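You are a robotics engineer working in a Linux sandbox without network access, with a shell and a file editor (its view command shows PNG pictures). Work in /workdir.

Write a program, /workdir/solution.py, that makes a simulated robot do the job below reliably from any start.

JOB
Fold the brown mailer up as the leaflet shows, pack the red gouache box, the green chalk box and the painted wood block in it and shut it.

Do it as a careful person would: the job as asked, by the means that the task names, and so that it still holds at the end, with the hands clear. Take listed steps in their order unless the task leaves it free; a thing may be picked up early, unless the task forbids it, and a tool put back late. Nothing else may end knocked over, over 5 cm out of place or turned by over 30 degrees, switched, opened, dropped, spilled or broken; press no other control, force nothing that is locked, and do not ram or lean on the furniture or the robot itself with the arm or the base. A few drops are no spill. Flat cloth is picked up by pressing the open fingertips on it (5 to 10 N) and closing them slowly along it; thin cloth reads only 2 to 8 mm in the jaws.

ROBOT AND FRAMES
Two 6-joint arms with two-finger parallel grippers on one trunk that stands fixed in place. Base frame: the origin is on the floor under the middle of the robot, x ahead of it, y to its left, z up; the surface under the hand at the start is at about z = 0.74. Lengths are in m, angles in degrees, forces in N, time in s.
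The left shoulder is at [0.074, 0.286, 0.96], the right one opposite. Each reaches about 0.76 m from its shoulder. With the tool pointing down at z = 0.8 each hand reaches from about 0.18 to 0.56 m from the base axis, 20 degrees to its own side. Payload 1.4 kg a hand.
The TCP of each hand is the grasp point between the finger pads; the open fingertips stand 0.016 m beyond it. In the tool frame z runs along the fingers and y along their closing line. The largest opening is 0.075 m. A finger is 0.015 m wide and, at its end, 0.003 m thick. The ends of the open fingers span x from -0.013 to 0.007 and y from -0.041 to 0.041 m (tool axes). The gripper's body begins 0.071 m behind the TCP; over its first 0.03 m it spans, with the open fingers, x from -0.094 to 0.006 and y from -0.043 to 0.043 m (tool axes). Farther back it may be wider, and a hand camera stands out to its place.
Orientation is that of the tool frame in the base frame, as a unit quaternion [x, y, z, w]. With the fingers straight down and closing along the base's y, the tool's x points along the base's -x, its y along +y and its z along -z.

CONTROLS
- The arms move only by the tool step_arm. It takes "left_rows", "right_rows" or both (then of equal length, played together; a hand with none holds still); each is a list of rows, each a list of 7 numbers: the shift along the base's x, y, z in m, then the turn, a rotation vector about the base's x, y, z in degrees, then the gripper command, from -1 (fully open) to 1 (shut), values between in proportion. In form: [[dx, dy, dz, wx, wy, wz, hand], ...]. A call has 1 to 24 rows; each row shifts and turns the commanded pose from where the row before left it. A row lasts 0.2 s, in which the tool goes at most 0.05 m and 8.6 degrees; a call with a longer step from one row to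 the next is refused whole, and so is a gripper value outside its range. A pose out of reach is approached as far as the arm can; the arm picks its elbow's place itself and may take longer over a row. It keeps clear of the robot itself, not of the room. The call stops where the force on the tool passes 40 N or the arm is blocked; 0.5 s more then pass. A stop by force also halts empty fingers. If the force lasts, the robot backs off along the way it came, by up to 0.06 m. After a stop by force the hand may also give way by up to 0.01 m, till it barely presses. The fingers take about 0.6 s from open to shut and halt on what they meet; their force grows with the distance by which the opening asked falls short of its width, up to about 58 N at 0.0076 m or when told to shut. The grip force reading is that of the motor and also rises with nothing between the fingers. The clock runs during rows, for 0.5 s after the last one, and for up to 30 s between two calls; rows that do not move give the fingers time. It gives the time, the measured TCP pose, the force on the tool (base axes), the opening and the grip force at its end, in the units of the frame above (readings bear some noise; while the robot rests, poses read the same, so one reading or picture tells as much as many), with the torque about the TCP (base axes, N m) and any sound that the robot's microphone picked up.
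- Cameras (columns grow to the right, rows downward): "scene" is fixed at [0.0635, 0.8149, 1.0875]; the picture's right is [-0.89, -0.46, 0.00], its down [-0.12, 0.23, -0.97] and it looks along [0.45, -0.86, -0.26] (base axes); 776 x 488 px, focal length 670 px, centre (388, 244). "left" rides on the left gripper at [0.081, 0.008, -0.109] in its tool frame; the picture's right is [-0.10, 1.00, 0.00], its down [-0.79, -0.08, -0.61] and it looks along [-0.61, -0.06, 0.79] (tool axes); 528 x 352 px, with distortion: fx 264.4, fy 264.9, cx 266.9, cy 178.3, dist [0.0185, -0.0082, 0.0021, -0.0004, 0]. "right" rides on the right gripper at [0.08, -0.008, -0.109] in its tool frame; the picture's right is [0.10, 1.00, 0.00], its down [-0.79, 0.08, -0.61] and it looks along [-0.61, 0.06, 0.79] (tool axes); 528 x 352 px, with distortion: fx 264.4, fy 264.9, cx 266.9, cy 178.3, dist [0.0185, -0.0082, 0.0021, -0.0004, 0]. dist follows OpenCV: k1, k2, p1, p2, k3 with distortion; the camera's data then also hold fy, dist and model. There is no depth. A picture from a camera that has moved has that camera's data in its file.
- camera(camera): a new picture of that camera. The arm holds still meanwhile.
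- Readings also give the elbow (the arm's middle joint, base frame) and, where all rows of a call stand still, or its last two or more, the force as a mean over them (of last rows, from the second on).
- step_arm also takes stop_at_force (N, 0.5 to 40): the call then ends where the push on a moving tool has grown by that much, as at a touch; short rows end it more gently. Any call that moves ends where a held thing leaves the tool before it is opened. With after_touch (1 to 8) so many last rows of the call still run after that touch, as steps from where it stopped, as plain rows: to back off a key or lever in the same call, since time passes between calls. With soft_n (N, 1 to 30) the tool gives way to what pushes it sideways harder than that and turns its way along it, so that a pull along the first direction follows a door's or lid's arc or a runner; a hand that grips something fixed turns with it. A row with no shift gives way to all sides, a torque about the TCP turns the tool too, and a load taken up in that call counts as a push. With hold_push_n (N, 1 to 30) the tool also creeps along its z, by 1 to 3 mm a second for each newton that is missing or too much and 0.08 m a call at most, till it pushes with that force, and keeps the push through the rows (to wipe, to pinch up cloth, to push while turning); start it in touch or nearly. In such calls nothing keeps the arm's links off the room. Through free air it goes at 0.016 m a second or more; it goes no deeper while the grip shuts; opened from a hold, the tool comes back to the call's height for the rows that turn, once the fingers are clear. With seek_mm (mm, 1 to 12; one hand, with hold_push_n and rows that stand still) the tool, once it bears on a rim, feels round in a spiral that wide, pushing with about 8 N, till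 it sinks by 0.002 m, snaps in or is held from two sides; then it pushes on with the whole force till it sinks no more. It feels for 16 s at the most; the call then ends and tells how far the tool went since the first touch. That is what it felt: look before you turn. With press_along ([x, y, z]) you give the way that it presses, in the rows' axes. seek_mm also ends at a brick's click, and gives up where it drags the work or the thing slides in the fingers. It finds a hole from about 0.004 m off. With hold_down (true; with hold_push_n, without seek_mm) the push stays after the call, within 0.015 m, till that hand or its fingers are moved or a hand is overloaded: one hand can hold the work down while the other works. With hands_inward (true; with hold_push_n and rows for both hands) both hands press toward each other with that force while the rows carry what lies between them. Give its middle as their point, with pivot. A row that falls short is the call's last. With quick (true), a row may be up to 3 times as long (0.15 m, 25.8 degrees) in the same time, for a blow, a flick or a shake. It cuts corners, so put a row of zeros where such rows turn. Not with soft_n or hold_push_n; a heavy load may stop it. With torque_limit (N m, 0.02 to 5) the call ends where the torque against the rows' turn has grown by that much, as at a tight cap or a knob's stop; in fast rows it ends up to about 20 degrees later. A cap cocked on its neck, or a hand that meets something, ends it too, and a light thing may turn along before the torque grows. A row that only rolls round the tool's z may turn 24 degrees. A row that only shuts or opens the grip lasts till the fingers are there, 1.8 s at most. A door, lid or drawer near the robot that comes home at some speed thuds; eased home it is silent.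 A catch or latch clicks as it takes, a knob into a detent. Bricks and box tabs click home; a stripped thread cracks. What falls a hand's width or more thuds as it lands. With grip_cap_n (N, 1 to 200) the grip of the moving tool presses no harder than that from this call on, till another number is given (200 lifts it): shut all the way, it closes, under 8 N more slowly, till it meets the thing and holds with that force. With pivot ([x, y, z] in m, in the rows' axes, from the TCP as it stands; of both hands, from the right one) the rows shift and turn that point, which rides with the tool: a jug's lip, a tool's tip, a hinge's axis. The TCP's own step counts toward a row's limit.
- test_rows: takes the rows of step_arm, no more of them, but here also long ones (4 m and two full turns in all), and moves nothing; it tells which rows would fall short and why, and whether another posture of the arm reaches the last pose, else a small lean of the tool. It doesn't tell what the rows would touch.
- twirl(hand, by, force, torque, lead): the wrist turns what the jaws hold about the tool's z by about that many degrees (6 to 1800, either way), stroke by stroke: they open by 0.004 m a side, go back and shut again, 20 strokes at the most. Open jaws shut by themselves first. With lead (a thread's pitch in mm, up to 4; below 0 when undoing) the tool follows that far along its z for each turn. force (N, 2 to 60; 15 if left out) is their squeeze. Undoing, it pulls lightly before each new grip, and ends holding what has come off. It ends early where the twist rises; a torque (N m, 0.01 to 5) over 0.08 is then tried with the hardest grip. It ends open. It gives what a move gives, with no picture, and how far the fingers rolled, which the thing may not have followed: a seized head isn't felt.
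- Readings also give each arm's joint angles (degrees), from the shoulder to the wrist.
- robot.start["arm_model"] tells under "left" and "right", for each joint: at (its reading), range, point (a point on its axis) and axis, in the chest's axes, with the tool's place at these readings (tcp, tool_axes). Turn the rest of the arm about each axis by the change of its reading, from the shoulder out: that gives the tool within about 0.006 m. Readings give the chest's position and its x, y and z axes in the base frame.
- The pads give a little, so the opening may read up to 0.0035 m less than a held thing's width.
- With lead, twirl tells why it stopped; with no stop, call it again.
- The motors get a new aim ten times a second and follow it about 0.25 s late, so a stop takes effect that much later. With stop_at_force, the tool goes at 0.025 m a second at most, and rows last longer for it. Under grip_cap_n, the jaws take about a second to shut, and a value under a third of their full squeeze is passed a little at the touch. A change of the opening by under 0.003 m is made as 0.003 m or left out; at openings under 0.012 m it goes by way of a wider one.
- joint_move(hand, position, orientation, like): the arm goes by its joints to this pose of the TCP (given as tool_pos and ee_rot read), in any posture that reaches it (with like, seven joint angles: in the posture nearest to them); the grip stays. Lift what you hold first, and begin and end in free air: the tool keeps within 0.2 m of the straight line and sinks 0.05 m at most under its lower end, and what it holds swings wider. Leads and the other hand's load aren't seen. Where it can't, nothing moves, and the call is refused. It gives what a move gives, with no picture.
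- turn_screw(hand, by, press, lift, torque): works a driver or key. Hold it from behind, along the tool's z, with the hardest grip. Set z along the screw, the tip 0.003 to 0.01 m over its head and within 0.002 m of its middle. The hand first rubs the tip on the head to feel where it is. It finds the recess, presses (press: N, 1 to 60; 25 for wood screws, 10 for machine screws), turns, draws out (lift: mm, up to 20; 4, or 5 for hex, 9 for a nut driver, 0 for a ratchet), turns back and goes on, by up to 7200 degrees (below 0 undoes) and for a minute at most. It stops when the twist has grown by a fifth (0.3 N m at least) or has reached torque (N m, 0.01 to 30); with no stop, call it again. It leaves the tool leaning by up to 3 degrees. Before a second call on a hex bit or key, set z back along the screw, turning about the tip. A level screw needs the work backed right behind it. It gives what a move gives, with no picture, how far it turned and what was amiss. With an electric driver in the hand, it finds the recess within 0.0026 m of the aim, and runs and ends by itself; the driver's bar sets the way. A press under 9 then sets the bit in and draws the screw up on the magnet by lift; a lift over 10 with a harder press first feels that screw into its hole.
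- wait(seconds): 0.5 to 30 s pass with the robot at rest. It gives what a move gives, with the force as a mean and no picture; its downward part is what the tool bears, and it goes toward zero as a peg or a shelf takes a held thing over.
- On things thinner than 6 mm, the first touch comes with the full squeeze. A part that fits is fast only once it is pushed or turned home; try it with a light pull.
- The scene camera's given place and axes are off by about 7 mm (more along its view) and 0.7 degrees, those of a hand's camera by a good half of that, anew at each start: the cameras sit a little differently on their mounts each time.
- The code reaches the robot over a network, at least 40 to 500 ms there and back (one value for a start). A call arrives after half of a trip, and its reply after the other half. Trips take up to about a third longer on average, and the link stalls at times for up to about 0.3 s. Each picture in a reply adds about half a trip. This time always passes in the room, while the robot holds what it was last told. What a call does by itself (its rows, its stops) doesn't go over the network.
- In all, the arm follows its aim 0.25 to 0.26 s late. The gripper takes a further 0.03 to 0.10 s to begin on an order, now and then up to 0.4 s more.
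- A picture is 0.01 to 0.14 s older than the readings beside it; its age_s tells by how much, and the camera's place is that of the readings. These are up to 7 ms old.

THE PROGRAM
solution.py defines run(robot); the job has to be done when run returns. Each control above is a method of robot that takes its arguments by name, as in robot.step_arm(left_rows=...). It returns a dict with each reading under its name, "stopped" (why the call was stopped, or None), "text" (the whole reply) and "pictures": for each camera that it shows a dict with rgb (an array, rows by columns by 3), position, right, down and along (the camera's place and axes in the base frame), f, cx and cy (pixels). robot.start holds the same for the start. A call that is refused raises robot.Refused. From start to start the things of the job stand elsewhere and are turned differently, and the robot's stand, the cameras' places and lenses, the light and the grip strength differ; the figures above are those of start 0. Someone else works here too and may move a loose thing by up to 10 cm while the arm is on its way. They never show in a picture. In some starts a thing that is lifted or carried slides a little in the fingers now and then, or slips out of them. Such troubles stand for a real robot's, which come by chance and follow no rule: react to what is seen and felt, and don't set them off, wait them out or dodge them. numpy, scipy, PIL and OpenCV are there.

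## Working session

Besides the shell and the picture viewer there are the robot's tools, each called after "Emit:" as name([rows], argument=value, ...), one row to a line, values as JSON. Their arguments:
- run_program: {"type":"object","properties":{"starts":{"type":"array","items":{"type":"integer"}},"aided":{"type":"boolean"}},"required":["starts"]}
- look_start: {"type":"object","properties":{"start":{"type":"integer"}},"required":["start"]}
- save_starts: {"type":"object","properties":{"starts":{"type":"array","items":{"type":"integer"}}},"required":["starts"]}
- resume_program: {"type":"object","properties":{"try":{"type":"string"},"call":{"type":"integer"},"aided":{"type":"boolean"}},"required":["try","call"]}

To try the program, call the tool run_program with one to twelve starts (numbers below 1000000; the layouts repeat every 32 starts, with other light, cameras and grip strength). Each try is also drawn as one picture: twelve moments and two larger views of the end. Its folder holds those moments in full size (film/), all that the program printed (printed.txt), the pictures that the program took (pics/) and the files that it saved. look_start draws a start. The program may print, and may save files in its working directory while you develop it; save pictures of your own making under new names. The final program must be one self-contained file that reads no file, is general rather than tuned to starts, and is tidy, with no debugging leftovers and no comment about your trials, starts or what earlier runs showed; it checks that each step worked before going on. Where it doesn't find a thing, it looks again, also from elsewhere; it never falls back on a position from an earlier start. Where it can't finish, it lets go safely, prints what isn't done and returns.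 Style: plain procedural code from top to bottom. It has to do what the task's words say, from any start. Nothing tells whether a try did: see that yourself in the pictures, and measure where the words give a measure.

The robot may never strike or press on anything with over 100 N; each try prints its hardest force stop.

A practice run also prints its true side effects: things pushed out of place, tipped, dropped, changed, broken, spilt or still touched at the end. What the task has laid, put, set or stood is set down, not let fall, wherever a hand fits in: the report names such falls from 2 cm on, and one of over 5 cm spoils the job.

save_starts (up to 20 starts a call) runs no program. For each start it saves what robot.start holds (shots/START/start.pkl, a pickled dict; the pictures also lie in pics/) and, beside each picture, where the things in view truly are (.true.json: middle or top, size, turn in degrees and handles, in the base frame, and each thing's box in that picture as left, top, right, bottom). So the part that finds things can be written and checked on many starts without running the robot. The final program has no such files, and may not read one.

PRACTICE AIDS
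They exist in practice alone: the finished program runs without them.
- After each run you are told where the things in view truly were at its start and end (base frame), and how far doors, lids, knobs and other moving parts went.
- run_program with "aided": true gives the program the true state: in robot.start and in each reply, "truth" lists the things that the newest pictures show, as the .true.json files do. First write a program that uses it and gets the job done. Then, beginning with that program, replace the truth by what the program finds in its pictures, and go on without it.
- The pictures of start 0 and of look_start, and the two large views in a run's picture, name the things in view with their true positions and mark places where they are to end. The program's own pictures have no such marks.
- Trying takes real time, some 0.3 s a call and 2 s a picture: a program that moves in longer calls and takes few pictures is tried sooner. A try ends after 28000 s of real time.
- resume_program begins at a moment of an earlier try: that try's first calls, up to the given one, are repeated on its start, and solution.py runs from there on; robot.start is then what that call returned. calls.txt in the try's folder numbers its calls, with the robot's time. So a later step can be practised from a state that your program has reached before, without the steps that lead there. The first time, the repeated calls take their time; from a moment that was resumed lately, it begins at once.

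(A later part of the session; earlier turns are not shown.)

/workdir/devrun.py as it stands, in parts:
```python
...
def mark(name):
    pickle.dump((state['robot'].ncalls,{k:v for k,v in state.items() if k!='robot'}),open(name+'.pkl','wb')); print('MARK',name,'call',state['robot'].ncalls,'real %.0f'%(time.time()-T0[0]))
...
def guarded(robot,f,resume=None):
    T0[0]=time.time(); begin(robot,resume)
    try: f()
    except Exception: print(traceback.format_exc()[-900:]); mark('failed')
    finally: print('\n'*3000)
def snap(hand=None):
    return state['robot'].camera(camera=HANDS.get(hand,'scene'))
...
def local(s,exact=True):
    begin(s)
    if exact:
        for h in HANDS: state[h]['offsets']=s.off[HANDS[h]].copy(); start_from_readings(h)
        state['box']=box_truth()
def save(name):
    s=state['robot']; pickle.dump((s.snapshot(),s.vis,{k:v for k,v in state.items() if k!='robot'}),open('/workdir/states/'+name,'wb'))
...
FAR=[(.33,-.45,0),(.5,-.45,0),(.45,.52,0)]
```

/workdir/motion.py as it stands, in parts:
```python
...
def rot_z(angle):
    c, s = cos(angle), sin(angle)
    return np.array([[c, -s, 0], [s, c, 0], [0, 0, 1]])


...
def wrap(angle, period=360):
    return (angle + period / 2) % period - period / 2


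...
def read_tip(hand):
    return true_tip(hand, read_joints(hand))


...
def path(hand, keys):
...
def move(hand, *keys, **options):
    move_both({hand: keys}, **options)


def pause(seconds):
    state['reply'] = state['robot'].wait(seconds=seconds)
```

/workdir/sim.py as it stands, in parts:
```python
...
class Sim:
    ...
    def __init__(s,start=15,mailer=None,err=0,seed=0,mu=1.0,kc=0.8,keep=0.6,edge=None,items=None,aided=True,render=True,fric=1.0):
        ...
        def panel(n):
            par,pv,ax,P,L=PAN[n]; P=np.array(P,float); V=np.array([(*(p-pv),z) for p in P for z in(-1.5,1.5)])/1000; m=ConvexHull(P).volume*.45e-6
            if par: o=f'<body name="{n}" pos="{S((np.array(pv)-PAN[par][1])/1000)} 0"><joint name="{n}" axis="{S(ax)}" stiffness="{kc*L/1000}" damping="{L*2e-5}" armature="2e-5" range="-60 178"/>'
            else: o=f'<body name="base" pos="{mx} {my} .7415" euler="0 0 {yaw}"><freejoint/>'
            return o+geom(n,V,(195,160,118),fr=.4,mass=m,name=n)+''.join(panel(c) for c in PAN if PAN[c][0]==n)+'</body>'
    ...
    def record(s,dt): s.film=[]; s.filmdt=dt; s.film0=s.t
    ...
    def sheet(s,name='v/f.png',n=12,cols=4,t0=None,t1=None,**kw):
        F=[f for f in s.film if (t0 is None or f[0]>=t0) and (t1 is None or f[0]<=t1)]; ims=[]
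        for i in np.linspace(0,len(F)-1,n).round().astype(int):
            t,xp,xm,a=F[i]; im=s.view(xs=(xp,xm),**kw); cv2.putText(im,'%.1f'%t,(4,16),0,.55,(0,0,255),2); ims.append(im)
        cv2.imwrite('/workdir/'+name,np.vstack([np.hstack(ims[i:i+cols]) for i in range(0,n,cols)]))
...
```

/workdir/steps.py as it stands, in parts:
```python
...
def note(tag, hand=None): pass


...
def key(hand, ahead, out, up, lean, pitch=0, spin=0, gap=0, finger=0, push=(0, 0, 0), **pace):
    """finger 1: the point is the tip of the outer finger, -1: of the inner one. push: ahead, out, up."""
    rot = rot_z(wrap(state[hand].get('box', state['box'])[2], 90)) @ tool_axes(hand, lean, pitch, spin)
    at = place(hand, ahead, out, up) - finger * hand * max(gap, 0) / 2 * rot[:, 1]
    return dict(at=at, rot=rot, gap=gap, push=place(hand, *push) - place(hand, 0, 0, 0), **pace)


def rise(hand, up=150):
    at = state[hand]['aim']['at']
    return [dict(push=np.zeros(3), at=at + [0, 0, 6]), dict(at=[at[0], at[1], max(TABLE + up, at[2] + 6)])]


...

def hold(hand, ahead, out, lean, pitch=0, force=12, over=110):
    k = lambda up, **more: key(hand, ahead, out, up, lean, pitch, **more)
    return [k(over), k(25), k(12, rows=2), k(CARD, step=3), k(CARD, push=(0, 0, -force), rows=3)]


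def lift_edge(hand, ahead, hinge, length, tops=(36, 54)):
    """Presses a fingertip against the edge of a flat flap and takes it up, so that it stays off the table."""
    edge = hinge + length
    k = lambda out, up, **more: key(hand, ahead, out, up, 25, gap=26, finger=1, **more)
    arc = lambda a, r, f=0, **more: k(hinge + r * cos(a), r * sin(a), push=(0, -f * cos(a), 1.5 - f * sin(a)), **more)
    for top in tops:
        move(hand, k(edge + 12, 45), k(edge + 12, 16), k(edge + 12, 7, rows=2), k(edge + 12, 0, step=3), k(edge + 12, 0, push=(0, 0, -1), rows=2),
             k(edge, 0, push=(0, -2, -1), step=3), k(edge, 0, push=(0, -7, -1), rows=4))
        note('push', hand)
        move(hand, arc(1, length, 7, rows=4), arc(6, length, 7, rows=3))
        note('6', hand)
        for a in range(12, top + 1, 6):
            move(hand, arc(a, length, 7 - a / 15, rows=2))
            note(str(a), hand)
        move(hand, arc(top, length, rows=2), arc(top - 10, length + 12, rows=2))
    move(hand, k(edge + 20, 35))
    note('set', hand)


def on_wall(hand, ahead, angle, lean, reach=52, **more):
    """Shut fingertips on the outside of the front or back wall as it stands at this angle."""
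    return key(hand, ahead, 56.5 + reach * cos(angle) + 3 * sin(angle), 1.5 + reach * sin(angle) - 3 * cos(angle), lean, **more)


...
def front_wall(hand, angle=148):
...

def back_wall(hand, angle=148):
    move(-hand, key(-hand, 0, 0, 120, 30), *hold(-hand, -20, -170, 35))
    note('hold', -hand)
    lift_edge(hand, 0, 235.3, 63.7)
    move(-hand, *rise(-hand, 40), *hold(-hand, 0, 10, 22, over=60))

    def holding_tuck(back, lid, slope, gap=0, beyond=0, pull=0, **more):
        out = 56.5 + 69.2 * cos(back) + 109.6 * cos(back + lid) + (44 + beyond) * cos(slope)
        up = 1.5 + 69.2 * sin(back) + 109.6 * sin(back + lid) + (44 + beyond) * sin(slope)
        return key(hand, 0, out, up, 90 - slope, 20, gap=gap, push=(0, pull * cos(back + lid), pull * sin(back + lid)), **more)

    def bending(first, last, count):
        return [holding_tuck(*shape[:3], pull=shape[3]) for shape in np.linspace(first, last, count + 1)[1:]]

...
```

```bash
cd /workdir && python3 - <<'E'
import re
s=open('steps.py').read()
a=s.index('def lift_edge'); b=s.index('def on_wall')
s=s[:a]+'''def lift_edge(hand, ahead, hinge, length, tops=(45, 65)):
    """Presses a finger's pad against the edge of a flat flap and takes it up, so that it stays off the table."""
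    edge = hinge + length
    k = lambda out, up, lean=8, **more: key(hand, ahead, out, up, lean, gap=60, finger=1, **more)
    arc = lambda a, f=8, **more: k(hinge + length * cos(a), length * sin(a), 8 - min(a, 24), push=(0, -f * cos(a), -f * sin(a) / 2), **more)
    for top in tops:
        move(hand, k(edge + 10, 45), k(edge + 10, 20), k(edge + 10, 7, rows=2), k(edge + 10, 0, step=3), k(edge + 10, 0, push=(0, 0, -2)),
             k(edge, 0, push=(0, -3, -2), step=3), k(edge, 0, push=(0, -8, -4), rows=4))
        note('push', hand)
        move(hand, arc(1, rows=2), arc(14, rows=4), arc(28, rows=4))
        note('28', hand)
        move(hand, *[arc(a) for a in range(32, top + 1, 4)])
        note('top', hand)
        move(hand, arc(top, 0, rows=2), k(edge + 12, 50, rows=4))
    note('set', hand)


'''+s[b:]
s=s.replace("def hold(hand, ahead, out, lean, pitch=0, force=12,","def hold(hand, ahead, out, lean, pitch=0, force=15,")
open('steps.py','w').write(s)
E
cat > t1.py <<'E'
from devrun import *
from sim import Sim
s=Sim(15,mailer=(.40,-.05,0),items=FAR,render=False,kc=1.5); local(s)
try:
    s.record(.5); front_wall(-1); save('front'); t=s.t; back_wall(1); save('back')
except Trouble as e: print(e)
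s.sheet(az=175,el=15,dist=.6,at=(.4,-.08,.82),t1=t)
E
python3 t1.py
cat > solution.py <<'E'
import sys; sys.path.insert(0,'/workdir')
from devrun import *
def go():
    front_wall(-1); mark('front'); snap(); back_wall(1); mark('back'); snap()
def run(robot): guarded(robot,go,('020_start15','turned'))
E
```

```text
  2   4 hold   l e(0,2,1) w1 F(0,1,17) g0  {lf1|base 8 lf-1|base 8}
  4  11 push   r e(-2,0,1) w1 F(0,9,5) g60  {rf-1|table 8 rf-1|F 4}
  5  14 28     r e(-2,0,0) w0 F(0,7,2) g60 F=27  {rf-1|table 5 rf-1|F 9}
  6  15 top    r e(-1,1,0) w0 F(0,6,3) g60 F=43  {rf-1|F 7}
  8  21 push   r e(-2,-5,1) w1 F(0,7,4) g60 F=15  {rf-1|F 8 rf-1|table 8}
  9  23 28     r e(-2,-9,2) w2 F(-1,6,3) g60 F=47  {rf-1|table 2 rf-1|F 9}
 10  26 top    r e(-1,-6,-11) w1 F(0,3,1) g60 F=75  {rf-1|F 6}
 11  28 set    r e(1,4,0) w1 F(0,0,0) g60 F=33  {rf-1|F 4}
 13  33 over   r e(0,7,6) w1 F(0,4,7) g0 F=137 rfe=-3 lfe=-3  {rf1|F 5 rf-1|F 5}
 16  42 free   r e(3,-2,5) w1 F(0,0,0) g0 F=79 rfe=0 lfe=0  {rf1|F 5 rf-1|F 5}
 18  50 hold   r e(-5,-3,1) w1 F(-1,2,20) g0  {rf1|Lid 10 rf-1|Lid 10}
 19  55 push   l e(-1,6,-1) w2 F(0,8,8) g60  {rf1|Lid 10 rf-1|Lid 10 lf1|table 11}
 20  57 28     l e(-1,0,0) w0 F(0,7,2) g60 T=28  {lf1|table 16 rf1|Lid 11 rf-1|Lid 10 lf1|T 12}
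 21  59 top    l e(-1,1,0) w0 F(0,6,3) g60 T=44  {lf1|T 7 rf1|Lid 10 rf-1|Lid 10}
 23  64 push   l e(0,-3,0) w1 F(-1,8,8) g60 T=16  {lf1|T 3 rf1|Lid 11 rf-1|Lid 10 lf1|table 12}
 24  67 28     l e(0,-9,2) w2 F(0,6,3) g60 T=48  {lf1|table 11 rf1|Lid 10 rf-1|Lid 10 lf1|T 10}
 25  69 top    l e(1,-7,-6) w2 F(0,4,-2) g60 T=74  {lf1|T 6 rf1|Lid 11 rf-1|Lid 11 lf-1|rbody 4}
 26  71 set    l e(1,4,0) w1 F(0,0,0) g60 T=33  {lf1|T 5 lf-1|rbody 1 rf1|Lid 11 rf-1|Lid 11}
 28  80 pinch  l e(-1,-3,0) w0 F(0,1,0) g3 T=41 box(1,-1,0)  {rf1|Lid 10 rf-1|Lid 10 lf1|T 16 lf-1|T 13}
 29  84 up     l e(-2,9,-5) w3 F(0,2,-2) g3 B=72 Lid=14 T=-12  {lf1|T 17 lf-1|T 23}
 30  87 down   l e(-2,0,-7) w1 F(0,-1,-1) g3 B=28 Lid=-4 T=2  {lf1|T 27 lf-1|T 38}
 31  88 flip   l e(-2,2,2) w0 F(-2,6,3) g3 B=57 Lid=-33 T=0  {lf1|T 15 lf-1|T 22}
 32  91 110    l e(-2,-6,14) w3 F(-2,4,7) g3 B=99 Lid=-43 T=-9  {lf1|T 14 lf-1|T 20}
 33  93 over   l e(-2,-13,5) w3 F(0,0,4) g3 B=62 Lid=66 T=-60  {lf1|T 20 lf-1|T 23}
 35 101 back   l e(-2,0,-5) w1 F(1,0,-2) g3 B=55 Lid=34 T=-18  {lf1|T 15 lf-1|T 20}
 36 104 free   l e(0,2,1) w1 F(0,0,0) g0 B=52 Lid=39 T=-33  {lf1|T 15 lf-1|T 12}
```

Emit:
resume_program(try="runs/020_start15", call=69, aided=true)

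```text
start 15: the program ran to its end; ended at 203 s after 37 calls; force stops 0; side effects: none; picture: runs/025_start15/film.png
truly, at the start (base frame, m): brown mailer middle [0.4, -0.052, 0.741], turned -86.0 degrees; red gouache box middle [0.382, -0.353, 0.748], turned -162.0 degrees; brown mailer inside top [0.404, -0.051, 0.743], turned -86.0 degrees; green chalk box middle [0.55, -0.374, 0.748], turned -155.0 degrees; painted wood block middle [0.47, 0.342, 0.748], turned 14.0 degrees; brown mailer left front ear middle [0.303, 0.055, 0.741], turned to -0.0 degrees (shut 90.0, open 0.0); brown mailer left outer wall middle [0.391, 0.074, 0.741], turned to -0.0 degrees (shut 90.0, open 0.0); brown mailer left wall top middle [0.389, 0.111, 0.741], turned to 0.0 degrees (shut 90.0, open 0.0); brown mailer left inner wall middle [0.386, 0.149, 0.741], turned to 0.0 degrees (shut 90.0, open 0.0); brown mailer front wall middle [0.309, -0.058, 0.741], turned to 0.0 degrees (shut 90.0, open 0.0); brown mailer left back ear middle [0.482, 0.067, 0.741], turned to 0.0 degrees (shut 90.0, open 0.0); brown mailer right front ear middle [0.318, -0.17, 0.741], turned to -0.0 degrees (shut 90.0, open 0.0); brown mailer back wall middle [0.491, -0.045, 0.741], turned to -0.0 degrees (shut 90.0, open 0.0); brown mailer right outer wall middle [0.408, -0.177, 0.741], turned to -0.0 degrees (shut 90.0, open 0.0); brown mailer left lid wing middle [0.573, 0.065, 0.741], turned to 0.0 degrees (shut 90.0, open 0.0); brown mailer right wall top middle [0.411, -0.215, 0.741], turned to 0.0 degrees (shut 90.0, open 0.0)
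truly, at the end (base frame, m): brown mailer middle [0.401, -0.053, 0.741], turned -1.0 degrees; red gouache box middle [0.382, -0.353, 0.748], turned -162.0 degrees; brown mailer inside top [0.401, -0.049, 0.743], turned -1.0 degrees; green chalk box middle [0.55, -0.374, 0.748], turned -155.0 degrees; painted wood block middle [0.47, 0.342, 0.748], turned 14.0 degrees; brown mailer tuck flap middle [0.405, 0.128, 0.909], turned to -12.3 degrees (shut 90.0, open 0.0); brown mailer front wall middle [0.4, -0.116, 0.775], turned to 79.6 degrees (shut 90.0, open 0.0); brown mailer back wall middle [0.403, 0.023, 0.77], turned to 54.7 degrees (shut 90.0, open 0.0); brown mailer lid middle [0.404, 0.074, 0.843], turned to 0.8 degrees (shut 90.0, open 0.0); brown mailer right front ear middle [0.512, -0.119, 0.774], turned to -1.1 degrees (shut 90.0, open 0.0); brown mailer left front ear middle [0.287, -0.114, 0.774], turned to -1.1 degrees (shut 90.0, open 0.0); brown mailer right back ear middle [0.515, 0.019, 0.769], turned to 0.0 degrees (shut 90.0, open 0.0); brown mailer right outer wall middle [0.527, -0.057, 0.742], turned to 0.0 degrees (shut 90.0, open 0.0); brown mailer left back ear middle [0.29, 0.025, 0.769], turned to 0.0 degrees (shut 90.0, open 0.0); brown mailer right lid wing middle [0.509, 0.071, 0.843], turned to 0.0 degrees (shut 90.0, open 0.0); brown mailer left outer wall middle [0.276, -0.05, 0.742], turned to 0.0 degrees (shut 90.0, open 0.0)
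truly, parts that move: brown mailer left front ear turns from 90 (shut) to 0 (open) degrees: -0 at the start, -5.3 to -0 on the way, -1.1 at the end; brown mailer left outer wall turns from 90 (shut) to 0 (open) degrees: -0 at the start, -0 to 0.3 on the way, 0 at the end; brown mailer left wall top turns from 90 (shut) to 0 (open) degrees: 0 at the start, 0 to 0 on the way, -0 at the end; brown mailer left inner wall turns from 90 (shut) to 0 (open) degrees: 0 at the start, 0 to 0 on the way, -0 at the end; brown mailer front wall turns from 90 (shut) to 0 (open) degrees: 0 at the start, 0 to 137.6 on the way, 79.6 at the end; brown mailer left back ear turns from 90 (shut) to 0 (open) degrees: 0 at the start, 0 to 0 on the way, 0 at the end; brown mailer right front ear turns from 90 (shut) to 0 (open) degrees: -0 at the start, -5.3 to -0 on the way, -1.1 at the end; brown mailer back wall turns from 90 (shut) to 0 (open) degrees: -0 at the start, -0 to 107.6 on the way, 54.7 at the end
```

```bash
cd /workdir && ./last 200
```

```text
/workdir/runs/025_start15
 70 100 hold   l e(1,1,-4) w1 F(0,3,18) g0 box(-2,-4,0)
 71 105 push   r e(-2,-3,0) w1 F(-2,9,6) g60
 72 108 28     r e(-2,2,-8) w1 F(-5,10,-1) g60 F=17 tilt1
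 73 109 top    r e(-2,-20,-8) w3 F(-3,2,0) g60 F=7
 75 115 push   r e(-1,-4,0) w1 F(-1,10,4) g60
 76 118 28     r e(-1,0,-9) w1 F(-4,10,1) g60 F=28
 77 120 top    r e(-1,2,-8) w1 F(-4,8,0) g60 F=63
 78 122 set    r e(-5,4,-5) w1 F(4,-1,-1) g60 F=30
 80 128 over   r e(-2,8,3) w2 F(-3,6,6) g0 F=137 rfe=-4 lfe=-4
 83 138 free   r e(4,0,1) w2 F(-1,0,-1) g0 F=80 rfe=-1 lfe=-1
MARK front call 84 real 266
 86 146 hold   r e(-2,2,-2) w1 F(-2,4,21) g0
 87 150 push   l e(0,3,-3) w2 F(0,7,9) g61
 88 153 28     l e(0,0,-6) w1 F(-4,8,-1) g61 T=23
 89 154 top    l e(0,4,-9) w1 F(1,7,-1) g61 T=34
 91 160 push   l e(1,-6,-1) w2 F(-1,8,8) g61 T=11
 92 163 28     l e(1,-5,-5) w2 F(-2,8,1) g61 T=38
 93 165 top    l e(1,-6,-9) w2 F(-3,4,-1) g60 T=73
 94 167 set    l e(0,5,-2) w1 F(3,1,-1) g60 T=35
 96 177 pinch  l e(-3,-1,-4) w2 F(2,0,-1) g21
 97 180 up     l e(3,6,1) w2 F(-2,3,-2) g2 T=-11 B=78 Lid=8
 98 183 down   l e(1,5,-3) w1 F(-4,1,3) g2 T=-1 B=27 Lid=-1
 99 185 flip   l e(2,8,12) w2 F(-4,10,5) g2 T=-17 B=40
100 187 110    l e(3,-12,28) w6 F(0,3,7) g2 T=-37 B=76 Lid=4
101 190 over   l e(4,-29,24) w8 F(-3,0,7) g2 T=-51 B=108
103 198 back   l e(4,-3,8) w2 F(4,-1,3) g2 T=-13 B=77
104 201 free   l e(2,4,-4) w1 F(0,0,1) g0 B=55
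MARK back call 105 real 604
```

View /workdir/runs/025_start15/film.png

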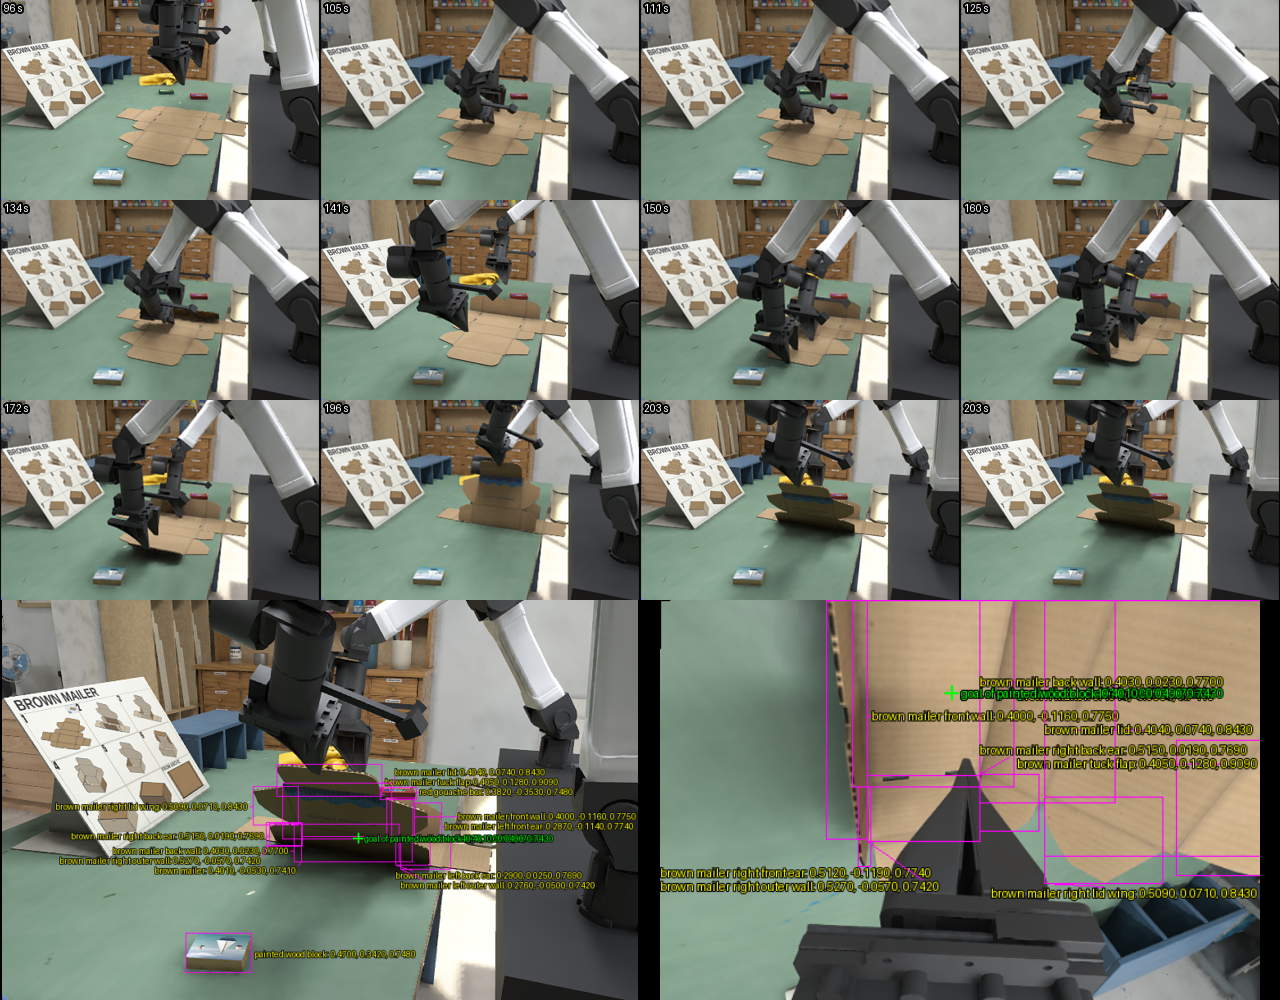

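```bash
cd /workdir
python3 - <<'E'
s=open('sim.py').read()
s=s.replace('''range="-60 178"/>''','''range="{-60 if n=='tuck flap' else -2 if n=='lid' else -30} 178"/>''').replace('kc=0.8','kc=1.5')
open('sim.py','w').write(s)
s=open('steps.py').read()
a=s.index('def on_wall')
s=s[:a]+'''def settle(hand, times=2):
    """Leans harder until the fingertips have got to where they are meant to be."""
    for _ in range(times):
        aim = state[hand]['aim']
        move(hand, dict(push=aim['push'] + np.clip((aim['at'] - read_tip(hand)[0]) * [0.3, 0.3, 0.5], -4, 4), rows=2))


def on_wall(hand, angle, lean, reach=52, **more):
    """Shut fingertips on the outside of the front or back wall as it stands at this angle."""
    return key(hand, 10, 56.5 + reach * cos(angle) + 3 * sin(angle), 1.5 + reach * sin(angle) - 3 * cos(angle), lean, **more)


def overfold_wall(hand, first, angle):
    push = lambda a: np.interp(a, [30, 140], [0, 5]) * np.array([0, -sin(a), cos(a)])
    move(hand, *[on_wall(hand, a, min(50, 50 - (a - 80) * 0.35), push=push(a)) for a in np.linspace(first, angle, 12)])
    settle(hand)
    note('over', hand)
    pause(4)
    move(hand, *[on_wall(hand, a, 50 - (a - 60) * 0.25) for a in np.linspace(angle, 60, 5)[1:]])


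def pinch_flap(hand, ahead, hinge, pitch):
    under = lambda out, up, **more: key(hand, ahead, out, up, 48, pitch, gap=60, finger=1, **more)
    move(hand, under(hinge + 110, 40), under(hinge + 100, 8), under(hinge + 53, 8, step=12),
         key(hand, ahead, hinge + 44 * cos(42), 1.5 + 44 * sin(42), 48, pitch, rows=6), dict(rows=4), grip_cap_n=25)


def back_wall(hand, angle=146):
    move(-hand, key(-hand, 0, 0, 120, 30), *hold(-hand, -20, -170, 35))
    lift_edge(hand, 0, 235.3, 63.7)
    move(-hand, *rise(-hand, 40), *hold(-hand, 0, 30, 55, force=18, over=60))
    note('hold', -hand)
    pinch_flap(hand, 0, 235.3, 20)
    note('pinch', hand)

    def holding_tuck(back, slope, gap=0, beyond=0, pull=2):
        out, up = 56.5 + 178.8 * cos(back) + (44 + beyond) * cos(slope), 1.5 + 178.8 * sin(back) + (44 + beyond) * sin(slope)
        return key(hand, 0, out, up, 90 - slope, 20, gap=gap, push=(0, pull * cos(back), pull * sin(back)))

    move(hand, *[holding_tuck(*shape) for shape in np.linspace((0, 42), (100, 100), 19)[1:]])
    note('up', hand)
    pause(2)
    move(hand, *[holding_tuck(*shape, pull=1) for shape in np.linspace((100, 100), (55, 62), 7)[1:]],
         dict(holding_tuck(55, 62, 40, pull=0), rows=4), holding_tuck(55, 62, 40, 45, 0))
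    note('let go', hand)
    move(hand, key(hand, 10, 310, 180, 35), key(hand, 10, 290, 60, 50), key(hand, 10, 170, 25, 50), on_wall(hand, 40, 50, step=12))
    note('under', hand)
    overfold_wall(hand, 50, angle)
    move(hand, key(hand, 10, 190, 60, 40))
    note('free', hand)
    move(-hand, *rise(-hand, 60), key(-hand, 20, 200, 100, 10))


def front_wall(hand, angle=144):
    move(-hand, key(-hand, -10, 190, 270, 15, 20), key(-hand, -10, 0, 275, 5, 20), key(-hand, 0, -15, 200, 5, 10), *hold(-hand, 10, 18, 12, over=60))
    note('hold', -hand)
    lift_edge(hand, 25, 56.5, 68.5)
    move(hand, key(hand, 10, 145, 25, 48), key(hand, 10, 140, 9, 48), on_wall(hand, 12, 48, 58, rows=2))
    overfold_wall(hand, 25, angle)
    move(hand, key(hand, 10, 130, 110, 30), key(hand, 0, 330, 150, 20))
    note('free', hand)


def turn_box(hand, x=400, y=0):
    """Takes the front wall and turns the box so that the lid is at the far side."""
    grip = lambda up, gap, out=-58, **more: key(hand, -35, out, up, 0, 20, gap=gap, **more)
    move(hand, *rise(hand, 60), grip(110, 0, -20), grip(110, 50, -64), grip(42, 50, -62), grip(42, 0, rows=4), dict(rows=4))
    note('grip', hand)
    first, aim = state['box'], state[hand]['aim']
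    change = np.r_[[x, y] - first[:2], wrap(-90 - first[2])]
    middle = np.r_[first[:2], 0]
    move(hand, *[dict(at=middle + np.r_[t * change[:2], 0] + rot_z(t * change[2]) @ (aim['at'] - middle), rot=rot_z(t * change[2]) @ aim['rot'])
                 for t in np.linspace(0, 1, 21)[1:]])
    state['box'] = first + change
    note('turned', hand)
    move(hand, dict(gap=40, rows=4), *rise(hand, 130))
    note('free', hand)
'''
# fewer notes in lift_edge
s=s.replace("        note('push', hand)\n        move(hand, arc(1, rows=2), arc(14, rows=4), arc(28, rows=4))\n        note('28', hand)\n        move(hand, *[arc(a) for a in range(32, top + 1, 4)])",
"        move(hand, arc(1, rows=2), arc(14, rows=4), arc(28, rows=4), *[arc(a) for a in range(32, top + 1, 4)])")
open('steps.py','w').write(s)
E
cat > t1.py <<'E'
from devrun import *
from sim import Sim
s=Sim(15,mailer=(.40,-.05,0),items=FAR,render=False); local(s)
try:
    s.record(.5); back_wall(1); save('back'); front_wall(-1); save('front'); turn_box(1); save('turned')
except Trouble as e: print(e)
s.sheet(az=175,el=15,dist=.8,at=(.4,.03,.86),t0=38,n=16)
E
python3 t1.py
```

```text
  5  16 top    l e(0,1,0) w0 F(0,6,3) g60 T=44  {lf-1|rcamera 5 rf1|Lid 11 rf-1|Lid 11 lf1|table 15 lf1|T 9}
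  8  26 top    l e(1,-8,-5) w2 F(0,4,-1) g60 T=76  {lf1|T 9 rf1|Lid 11 rf-1|Lid 11 lf1|table 12 lf-1|rbody 1}
  9  28 set    l e(1,4,0) w1 F(0,0,0) g60 T=34  {lf1|T 5 lf-1|rbody 1 rf1|Lid 11 rf-1|Lid 11}
 10  33 hold   r e(2,3,1) w0 F(-1,3,20) g0  {rf1|Lid 11 rf-1|Lid 10 rf1|base 6 rf-1|base 5}
 11  38 pinch  l e(-1,-2,0) w0 F(1,-2,0) g3 T=42  {lf1|T 20 lf-1|T 15}
a place is out of reach of the left arm [400. -32. 961.] [ 49.  61.  14.  99. 111.  46.] -11.408395943835004Traceback (most recent call last):
  File "/workdir/t1.py", line 7, in <module>
    s.sheet(az=175,el=15,dist=.8,at=(.4,.03,.86),t0=38,n=16)
    ~~~~~~~^^^^^^^^^^^^^^^^^^^^^^^^^^^^^^^^^^^^^^^^^^^^^^^^^
  File "/workdir/sim.py", line 218, in sheet
    t,xp,xm,a=F[i]; im=s.view(xs=(xp,xm),**kw); cv2.putText(im,'%.1f'%t,(4,16),0,.55,(0,0,255),2); ims.append(im)
              ~^^^
IndexError: list index out of range
```

View /workdir/v/f.png

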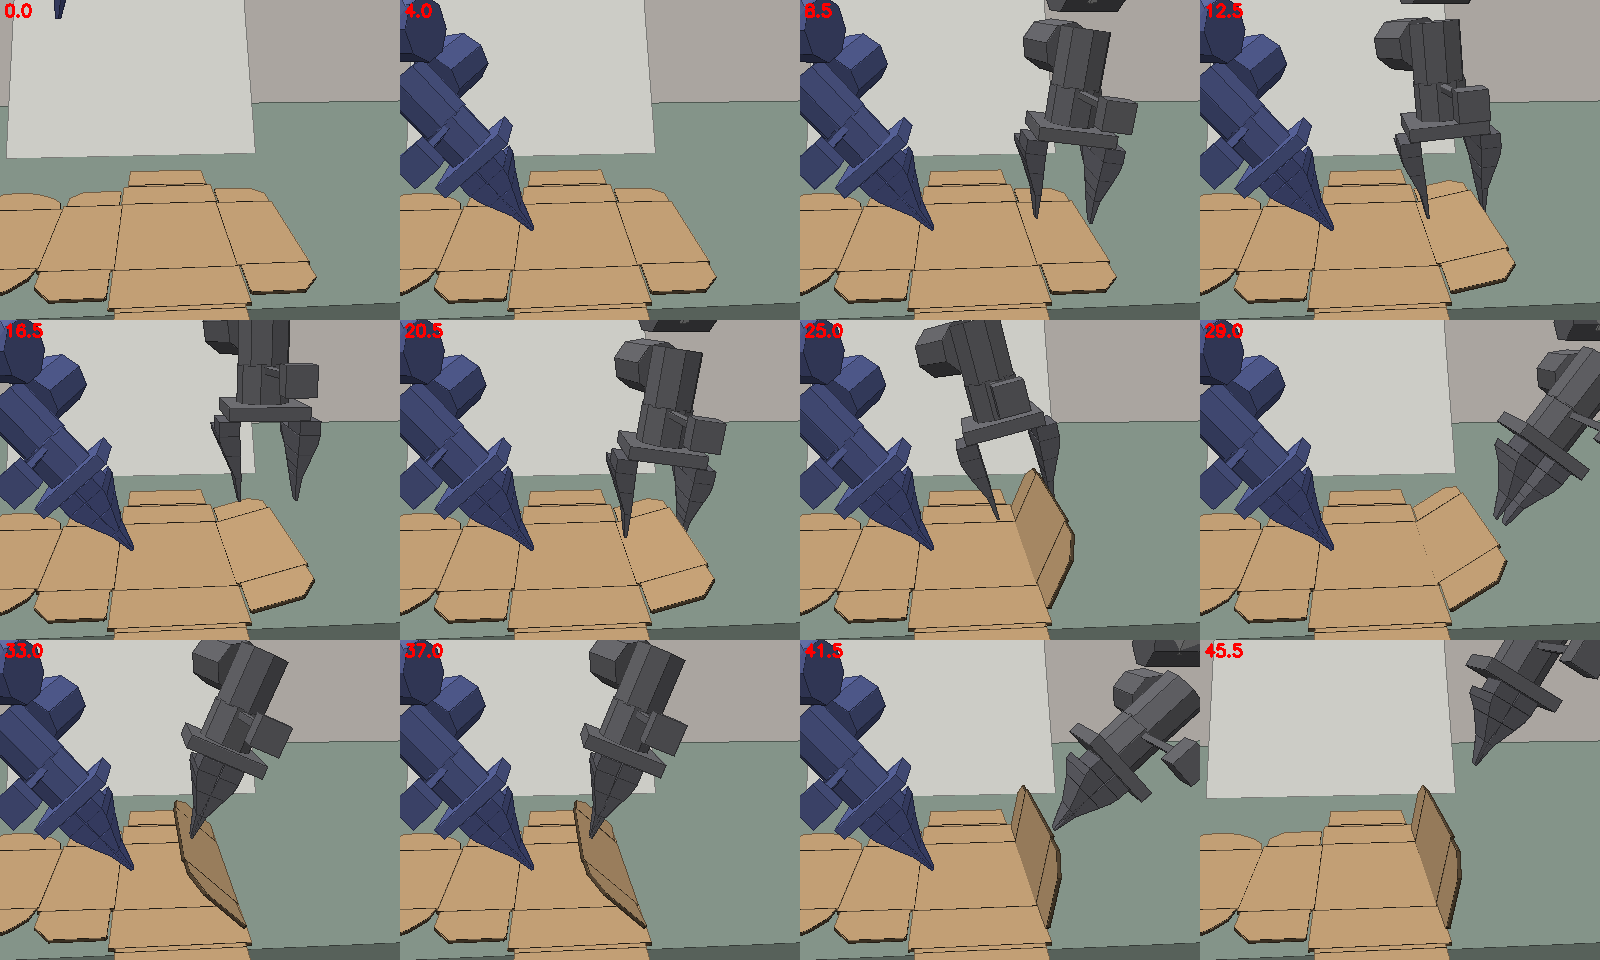

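```bash
cd /workdir && sed -i 's/np.linspace((0, 42), (100, 100), 19)/np.linspace((0, 42), (85, 72), 17)/; s/np.linspace((100, 100), (55, 62), 7)/np.linspace((85, 72), (45, 52), 7)/; s/holding_tuck(55, 62, 40/holding_tuck(45, 52, 40/g' steps.py && sed -i 's/key(hand, 10, 310, 180, 35), key(hand, 10, 290, 60, 50), key(hand, 10, 170, 25, 50), on_wall(hand, 40, 50, step=12))/key(hand, 10, 310, 150, 40), key(hand, 10, 290, 50, 50), key(hand, 10, 170, 20, 50), on_wall(hand, 30, 50, step=12))/; s/overfold_wall(hand, 50, angle)/overfold_wall(hand, 40, angle)/' steps.py && python3 t1.py
```

```text
  5  16 top    l e(0,1,0) w0 F(0,6,3) g60 T=44  {lf-1|rcamera 5 rf1|Lid 11 rf-1|Lid 11 lf1|table 15 lf1|T 9}
  8  26 top    l e(1,-8,-5) w2 F(0,4,-1) g60 T=76  {lf1|T 9 rf1|Lid 11 rf-1|Lid 11 lf1|table 12 lf-1|rbody 1}
  9  28 set    l e(1,4,0) w1 F(0,0,0) g60 T=34  {lf1|T 5 lf-1|rbody 1 rf1|Lid 11 rf-1|Lid 11}
 10  33 hold   r e(2,3,1) w0 F(-1,3,20) g0  {rf1|Lid 11 rf-1|Lid 10 rf1|base 6 rf-1|base 5}
 11  38 pinch  l e(-1,-2,0) w0 F(1,-2,0) g3 T=42  {lf1|T 20 lf-1|T 15}
 12  41 up     l e(-2,9,-5) w2 F(2,2,-1) g3 B=73 Lid=14 T=-13  {lf1|T 18 lf-1|T 19}
 14  46 let go l e(2,1,4) w1 F(0,0,0) g40 B=32 Lid=-2 T=18 box(0,1,0)  {lf1|T 21 lf-1|T 20}
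 15  50 under  l e(-3,1,-1) w1 F(0,0,0) g0 B=49 Lid=8  {lbody|T 2 lbody|Lid 14 lbody|rW 1}
 18  55 over   l e(2,4,4) w2 F(2,5,12) g0 B=139 Lid=3 rbe=-4 lbe=-4 box(1,0,-1)  {lbody|Lid 1 lbody|rW 0 lf-1|B 12}
 21  62 free   l e(3,2,1) w1 F(0,0,0) g0 B=79 Lid=0 rbe=0 lbe=0 box(2,-2,-2)  {lf-1|B 12}
a place is out of reach of the left arm [ 390.  -50. 1015.] [ 47.  53.  14.  96. 101.  46.] -7.910805955716512
```

```bash
cd /workdir && sed -i 's/key(-hand, -10, 190, 270, 15, 20), key(-hand, -10, 0, 275, 5, 20), key(-hand, 0, -15, 200, 5, 10)/key(-hand, 0, 190, 265, 25, 35), key(-hand, 0, 10, 270, 10, 35), key(-hand, 0, -15, 200, 5, 20)/' steps.py && python3 t1.py | tail -12
```

```text
 15  50 under  l e(-3,1,-1) w1 F(0,0,0) g0 B=49 Lid=8  {lbody|T 2 lbody|Lid 14 lbody|rW 1}
 18  55 over   l e(2,4,4) w2 F(2,5,12) g0 B=139 Lid=3 rbe=-4 lbe=-4 box(1,0,-1)  {lbody|Lid 1 lbody|rW 0 lf-1|B 12}
 21  62 free   l e(3,2,1) w1 F(0,0,0) g0 B=79 Lid=0 rbe=0 lbe=0 box(2,-2,-2)  {lf-1|B 12}
 24  72 hold   l e(3,1,0) w0 F(0,1,20) g0 B=69 Lid=-2 rW=-2  {lbody|rW 1 lf1|base 20}
 26  80 top    r e(7,11,-18) w7 F(4,14,-4) g60 B=65 box(4,2,-1)  {lbody|rW 1 rf-1|table 7 rf-1|F 9 lmotor|rmotor 28 lbody|Lid 0}
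 29  91 top    r e(0,27,-22) w9 F(4,17,-4) g60 box(5,4,0)  {lmotor|rmotor 36 lbody|rW 1 lbody|Lid 0 rf-1|table 8 rf-1|F 9}
 30  93 set    r e(1,4,0) w1 F(0,0,0) g60 B=68  {lmotor|rmotor 26 lbody|rW 1}
 34 100 over   r e(1,-3,-6) w0 F(0,0,0) g0 box(5,3,0)  {lbody|Lid 0 lbody|rW 1}
 37 108 free   r e(0,3,0) w1 F(0,0,0) g0 box(5,1,0)  {lbody|Lid 0}
 38 113 grip   l e(-1,-1,0) w0 F(0,0,0) g0 B=79 Lid=0 rW=0  {lbody|Lid 0 lbody|rW 0 lf1|base 26}
 39 118 turned l e(-1,2,0) w1 F(0,0,0) g0 B=76 Lid=-2 lW=-2 box(33,-12,62)  {lstalk|lW 1}
 40 120 free   l e(3,-2,4) w1 F(0,0,0) g40 B=79 Lid=0 lW=0  {lstalk|lW 0}
```

View /workdir/v/f.png

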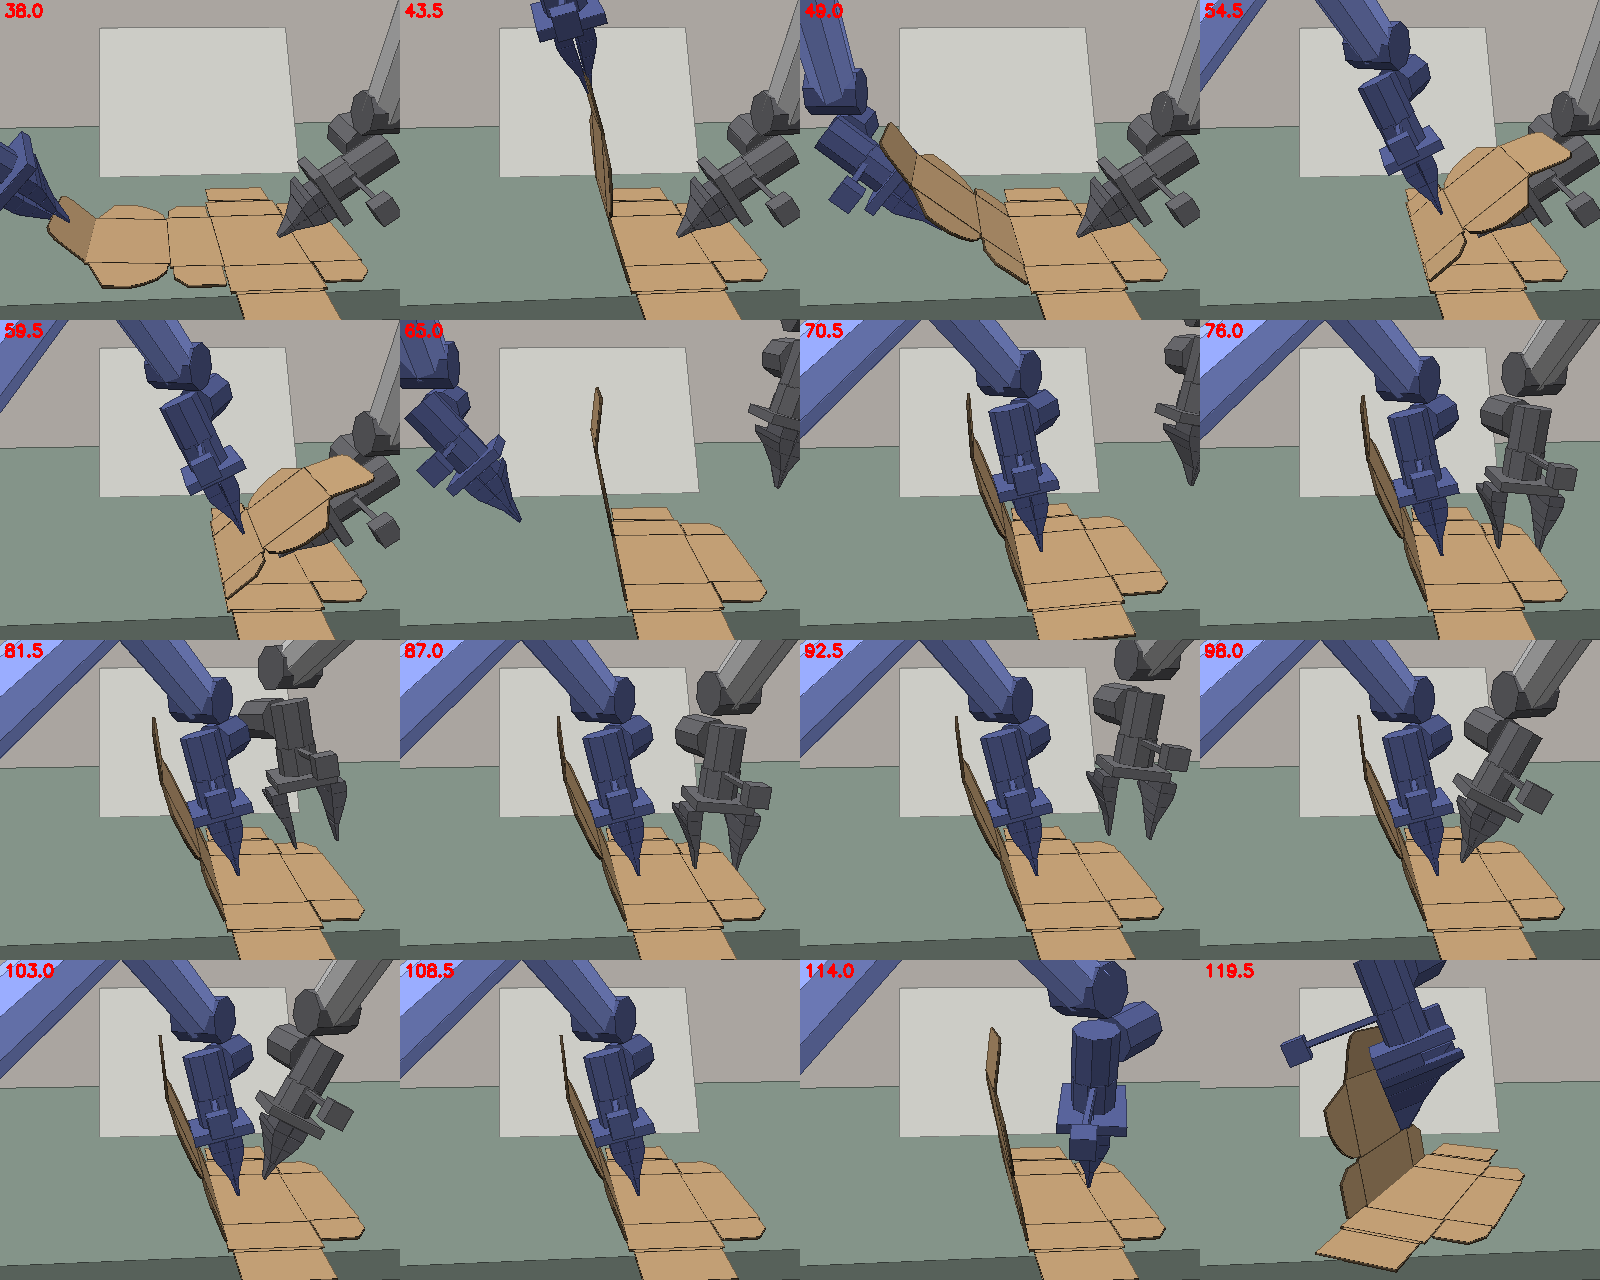

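```bash
cd /workdir && python3 - <<'E'
s=open('steps.py').read()
s=s.replace('''def back_wall(hand, angle=146):
    move(-hand, key(-hand, 0, 0, 120, 30), *hold(-hand, -20, -170, 35))
''','''def back_wall(hand, angle=148):
    move(hand, *hold(hand, 10, 40, 40))
    lift_edge(-hand, 25, 56.5, 68.5)
    move(hand, *rise(hand, 60), key(hand, 0, 330, 90, 10))
    move(-hand, key(-hand, 0, 130, 100, 20), *hold(-hand, -20, -165, 38, over=80))
''')
s=s.replace('''    lift_edge(hand, 25, 56.5, 68.5)
    move(hand, key(hand, 10, 145, 25, 48)''','''    move(hand, key(hand, 10, 145, 25, 48)''')
s=s.replace("*hold(-hand, 0, 30, 55, force=18, over=60))","*hold(-hand, 0, 25, 55, force=18, over=70))")
open('steps.py','w').write(s)
E
python3 t1.py
```

```text
  5  14 top    r e(-1,1,0) w0 F(0,6,3) g60 F=43  {rf-1|table 8 rf-1|F 9}
  8  25 top    r e(-2,-7,-11) w2 F(0,3,0) g60 F=75  {rf-1|F 9 rf-1|table 7 rf1|F 0}
  9  27 set    r e(1,4,0) w1 F(0,0,0) g60 F=33  {rf-1|F 3}
 13  42 top    l e(-1,1,0) w0 F(0,6,2) g60 T=44  {lf1|base 10 lf-1|base 10 rf1|Lid 9 rf-1|Lid 9 lf1|table 15 lf1|T 8}
 16  53 top    l e(1,-9,-5) w2 F(0,3,-1) g60 T=76  {lf1|T 10 rf1|Lid 9 rf-1|Lid 9 lf1|table 12}
 17  54 set    l e(1,4,0) w1 F(0,0,0) g60 T=34  {lf1|T 3 rf1|Lid 9 rf-1|Lid 9}
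 18  59 hold   r e(2,3,1) w0 F(-1,3,20) g0 F=26 box(2,3,0)  {rf1|Lid 9 rf-1|Lid 9 rbody|F 3 rf-1|F 1 rf-1|rfe 0 rf1|base 10 rf-1|base 10}
 19  64 pinch  l e(-1,-1,0) w0 F(-1,1,0) g3 Lid=2 T=40  {rbody|F 2 rf-1|F 1 lf1|T 12 lf-1|T 13}
 20  68 up     l e(-2,9,-5) w2 F(0,2,-2) g3 B=72 Lid=14 T=-13 tilt2  {lf1|T 9 lf-1|T 9 rbody|F 2 rf-1|F 1}
 22  73 let go l e(2,1,4) w1 F(0,0,0) g40 B=32 Lid=-2 T=17  {lf1|T 10 lf-1|T 9 rf-1|F 2 rbody|F 7}
 23  77 under  l e(-3,1,-1) w0 F(0,1,0) g0 B=50 Lid=8  {rbody|F 2 rf-1|F 1 lbody|T 1 lbody|Lid 1}
 26  82 over   l e(1,9,4) w3 F(1,9,12) g0 F=24 B=139 Lid=2 rbe=-5 lbe=-5  {lbody|Lid 1 rbody|F 15 rf-1|F 2 lbody|rW 0 lf-1|B 15}
 29  89 free   l e(3,2,1) w1 F(0,0,0) g0 F=21 B=80 Lid=0 rbe=0 lbe=0 box(3,-1,-1)  {lf-1|B 15 rbody|F 14}
 32  99 hold   l e(3,2,0) w0 F(0,2,23) g0 F=33 B=72  {rbody|F 4 lwrist|T 1 lbody|rW 1 lbody|Lid 0 lf1|base 11}
 36 106 over   r e(1,2,3) w1 F(2,3,9) g0 F=138 rfe=-4 lfe=-4 box(3,1,0)  {lbody|Lid 1 lbody|rW 0 rf1|F 5 rf-1|F 5}
 39 115 free   r e(0,3,0) w1 F(0,0,0) g0 F=80 rfe=0 lfe=0 box(3,3,0)  {lbody|Lid 0 rf1|F 4 rf-1|F 5}
 40 119 grip   l e(0,-1,2) w0 F(0,0,1) g3 F=90 B=80 box(4,-3,0)  {lbody|Lid 1 lf1|base 22 lf-1|F 9 lf1|F 6}
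 41 124 turned l e(5,-1,2) w1 F(-1,1,0) g3  {lf1|F 10 lf-1|F 9}
 42 126 free   l e(3,-1,4) w1 F(0,0,0) g40 F=80 box(7,-4,0)  {lf1|F 5 lf-1|F 5}
```

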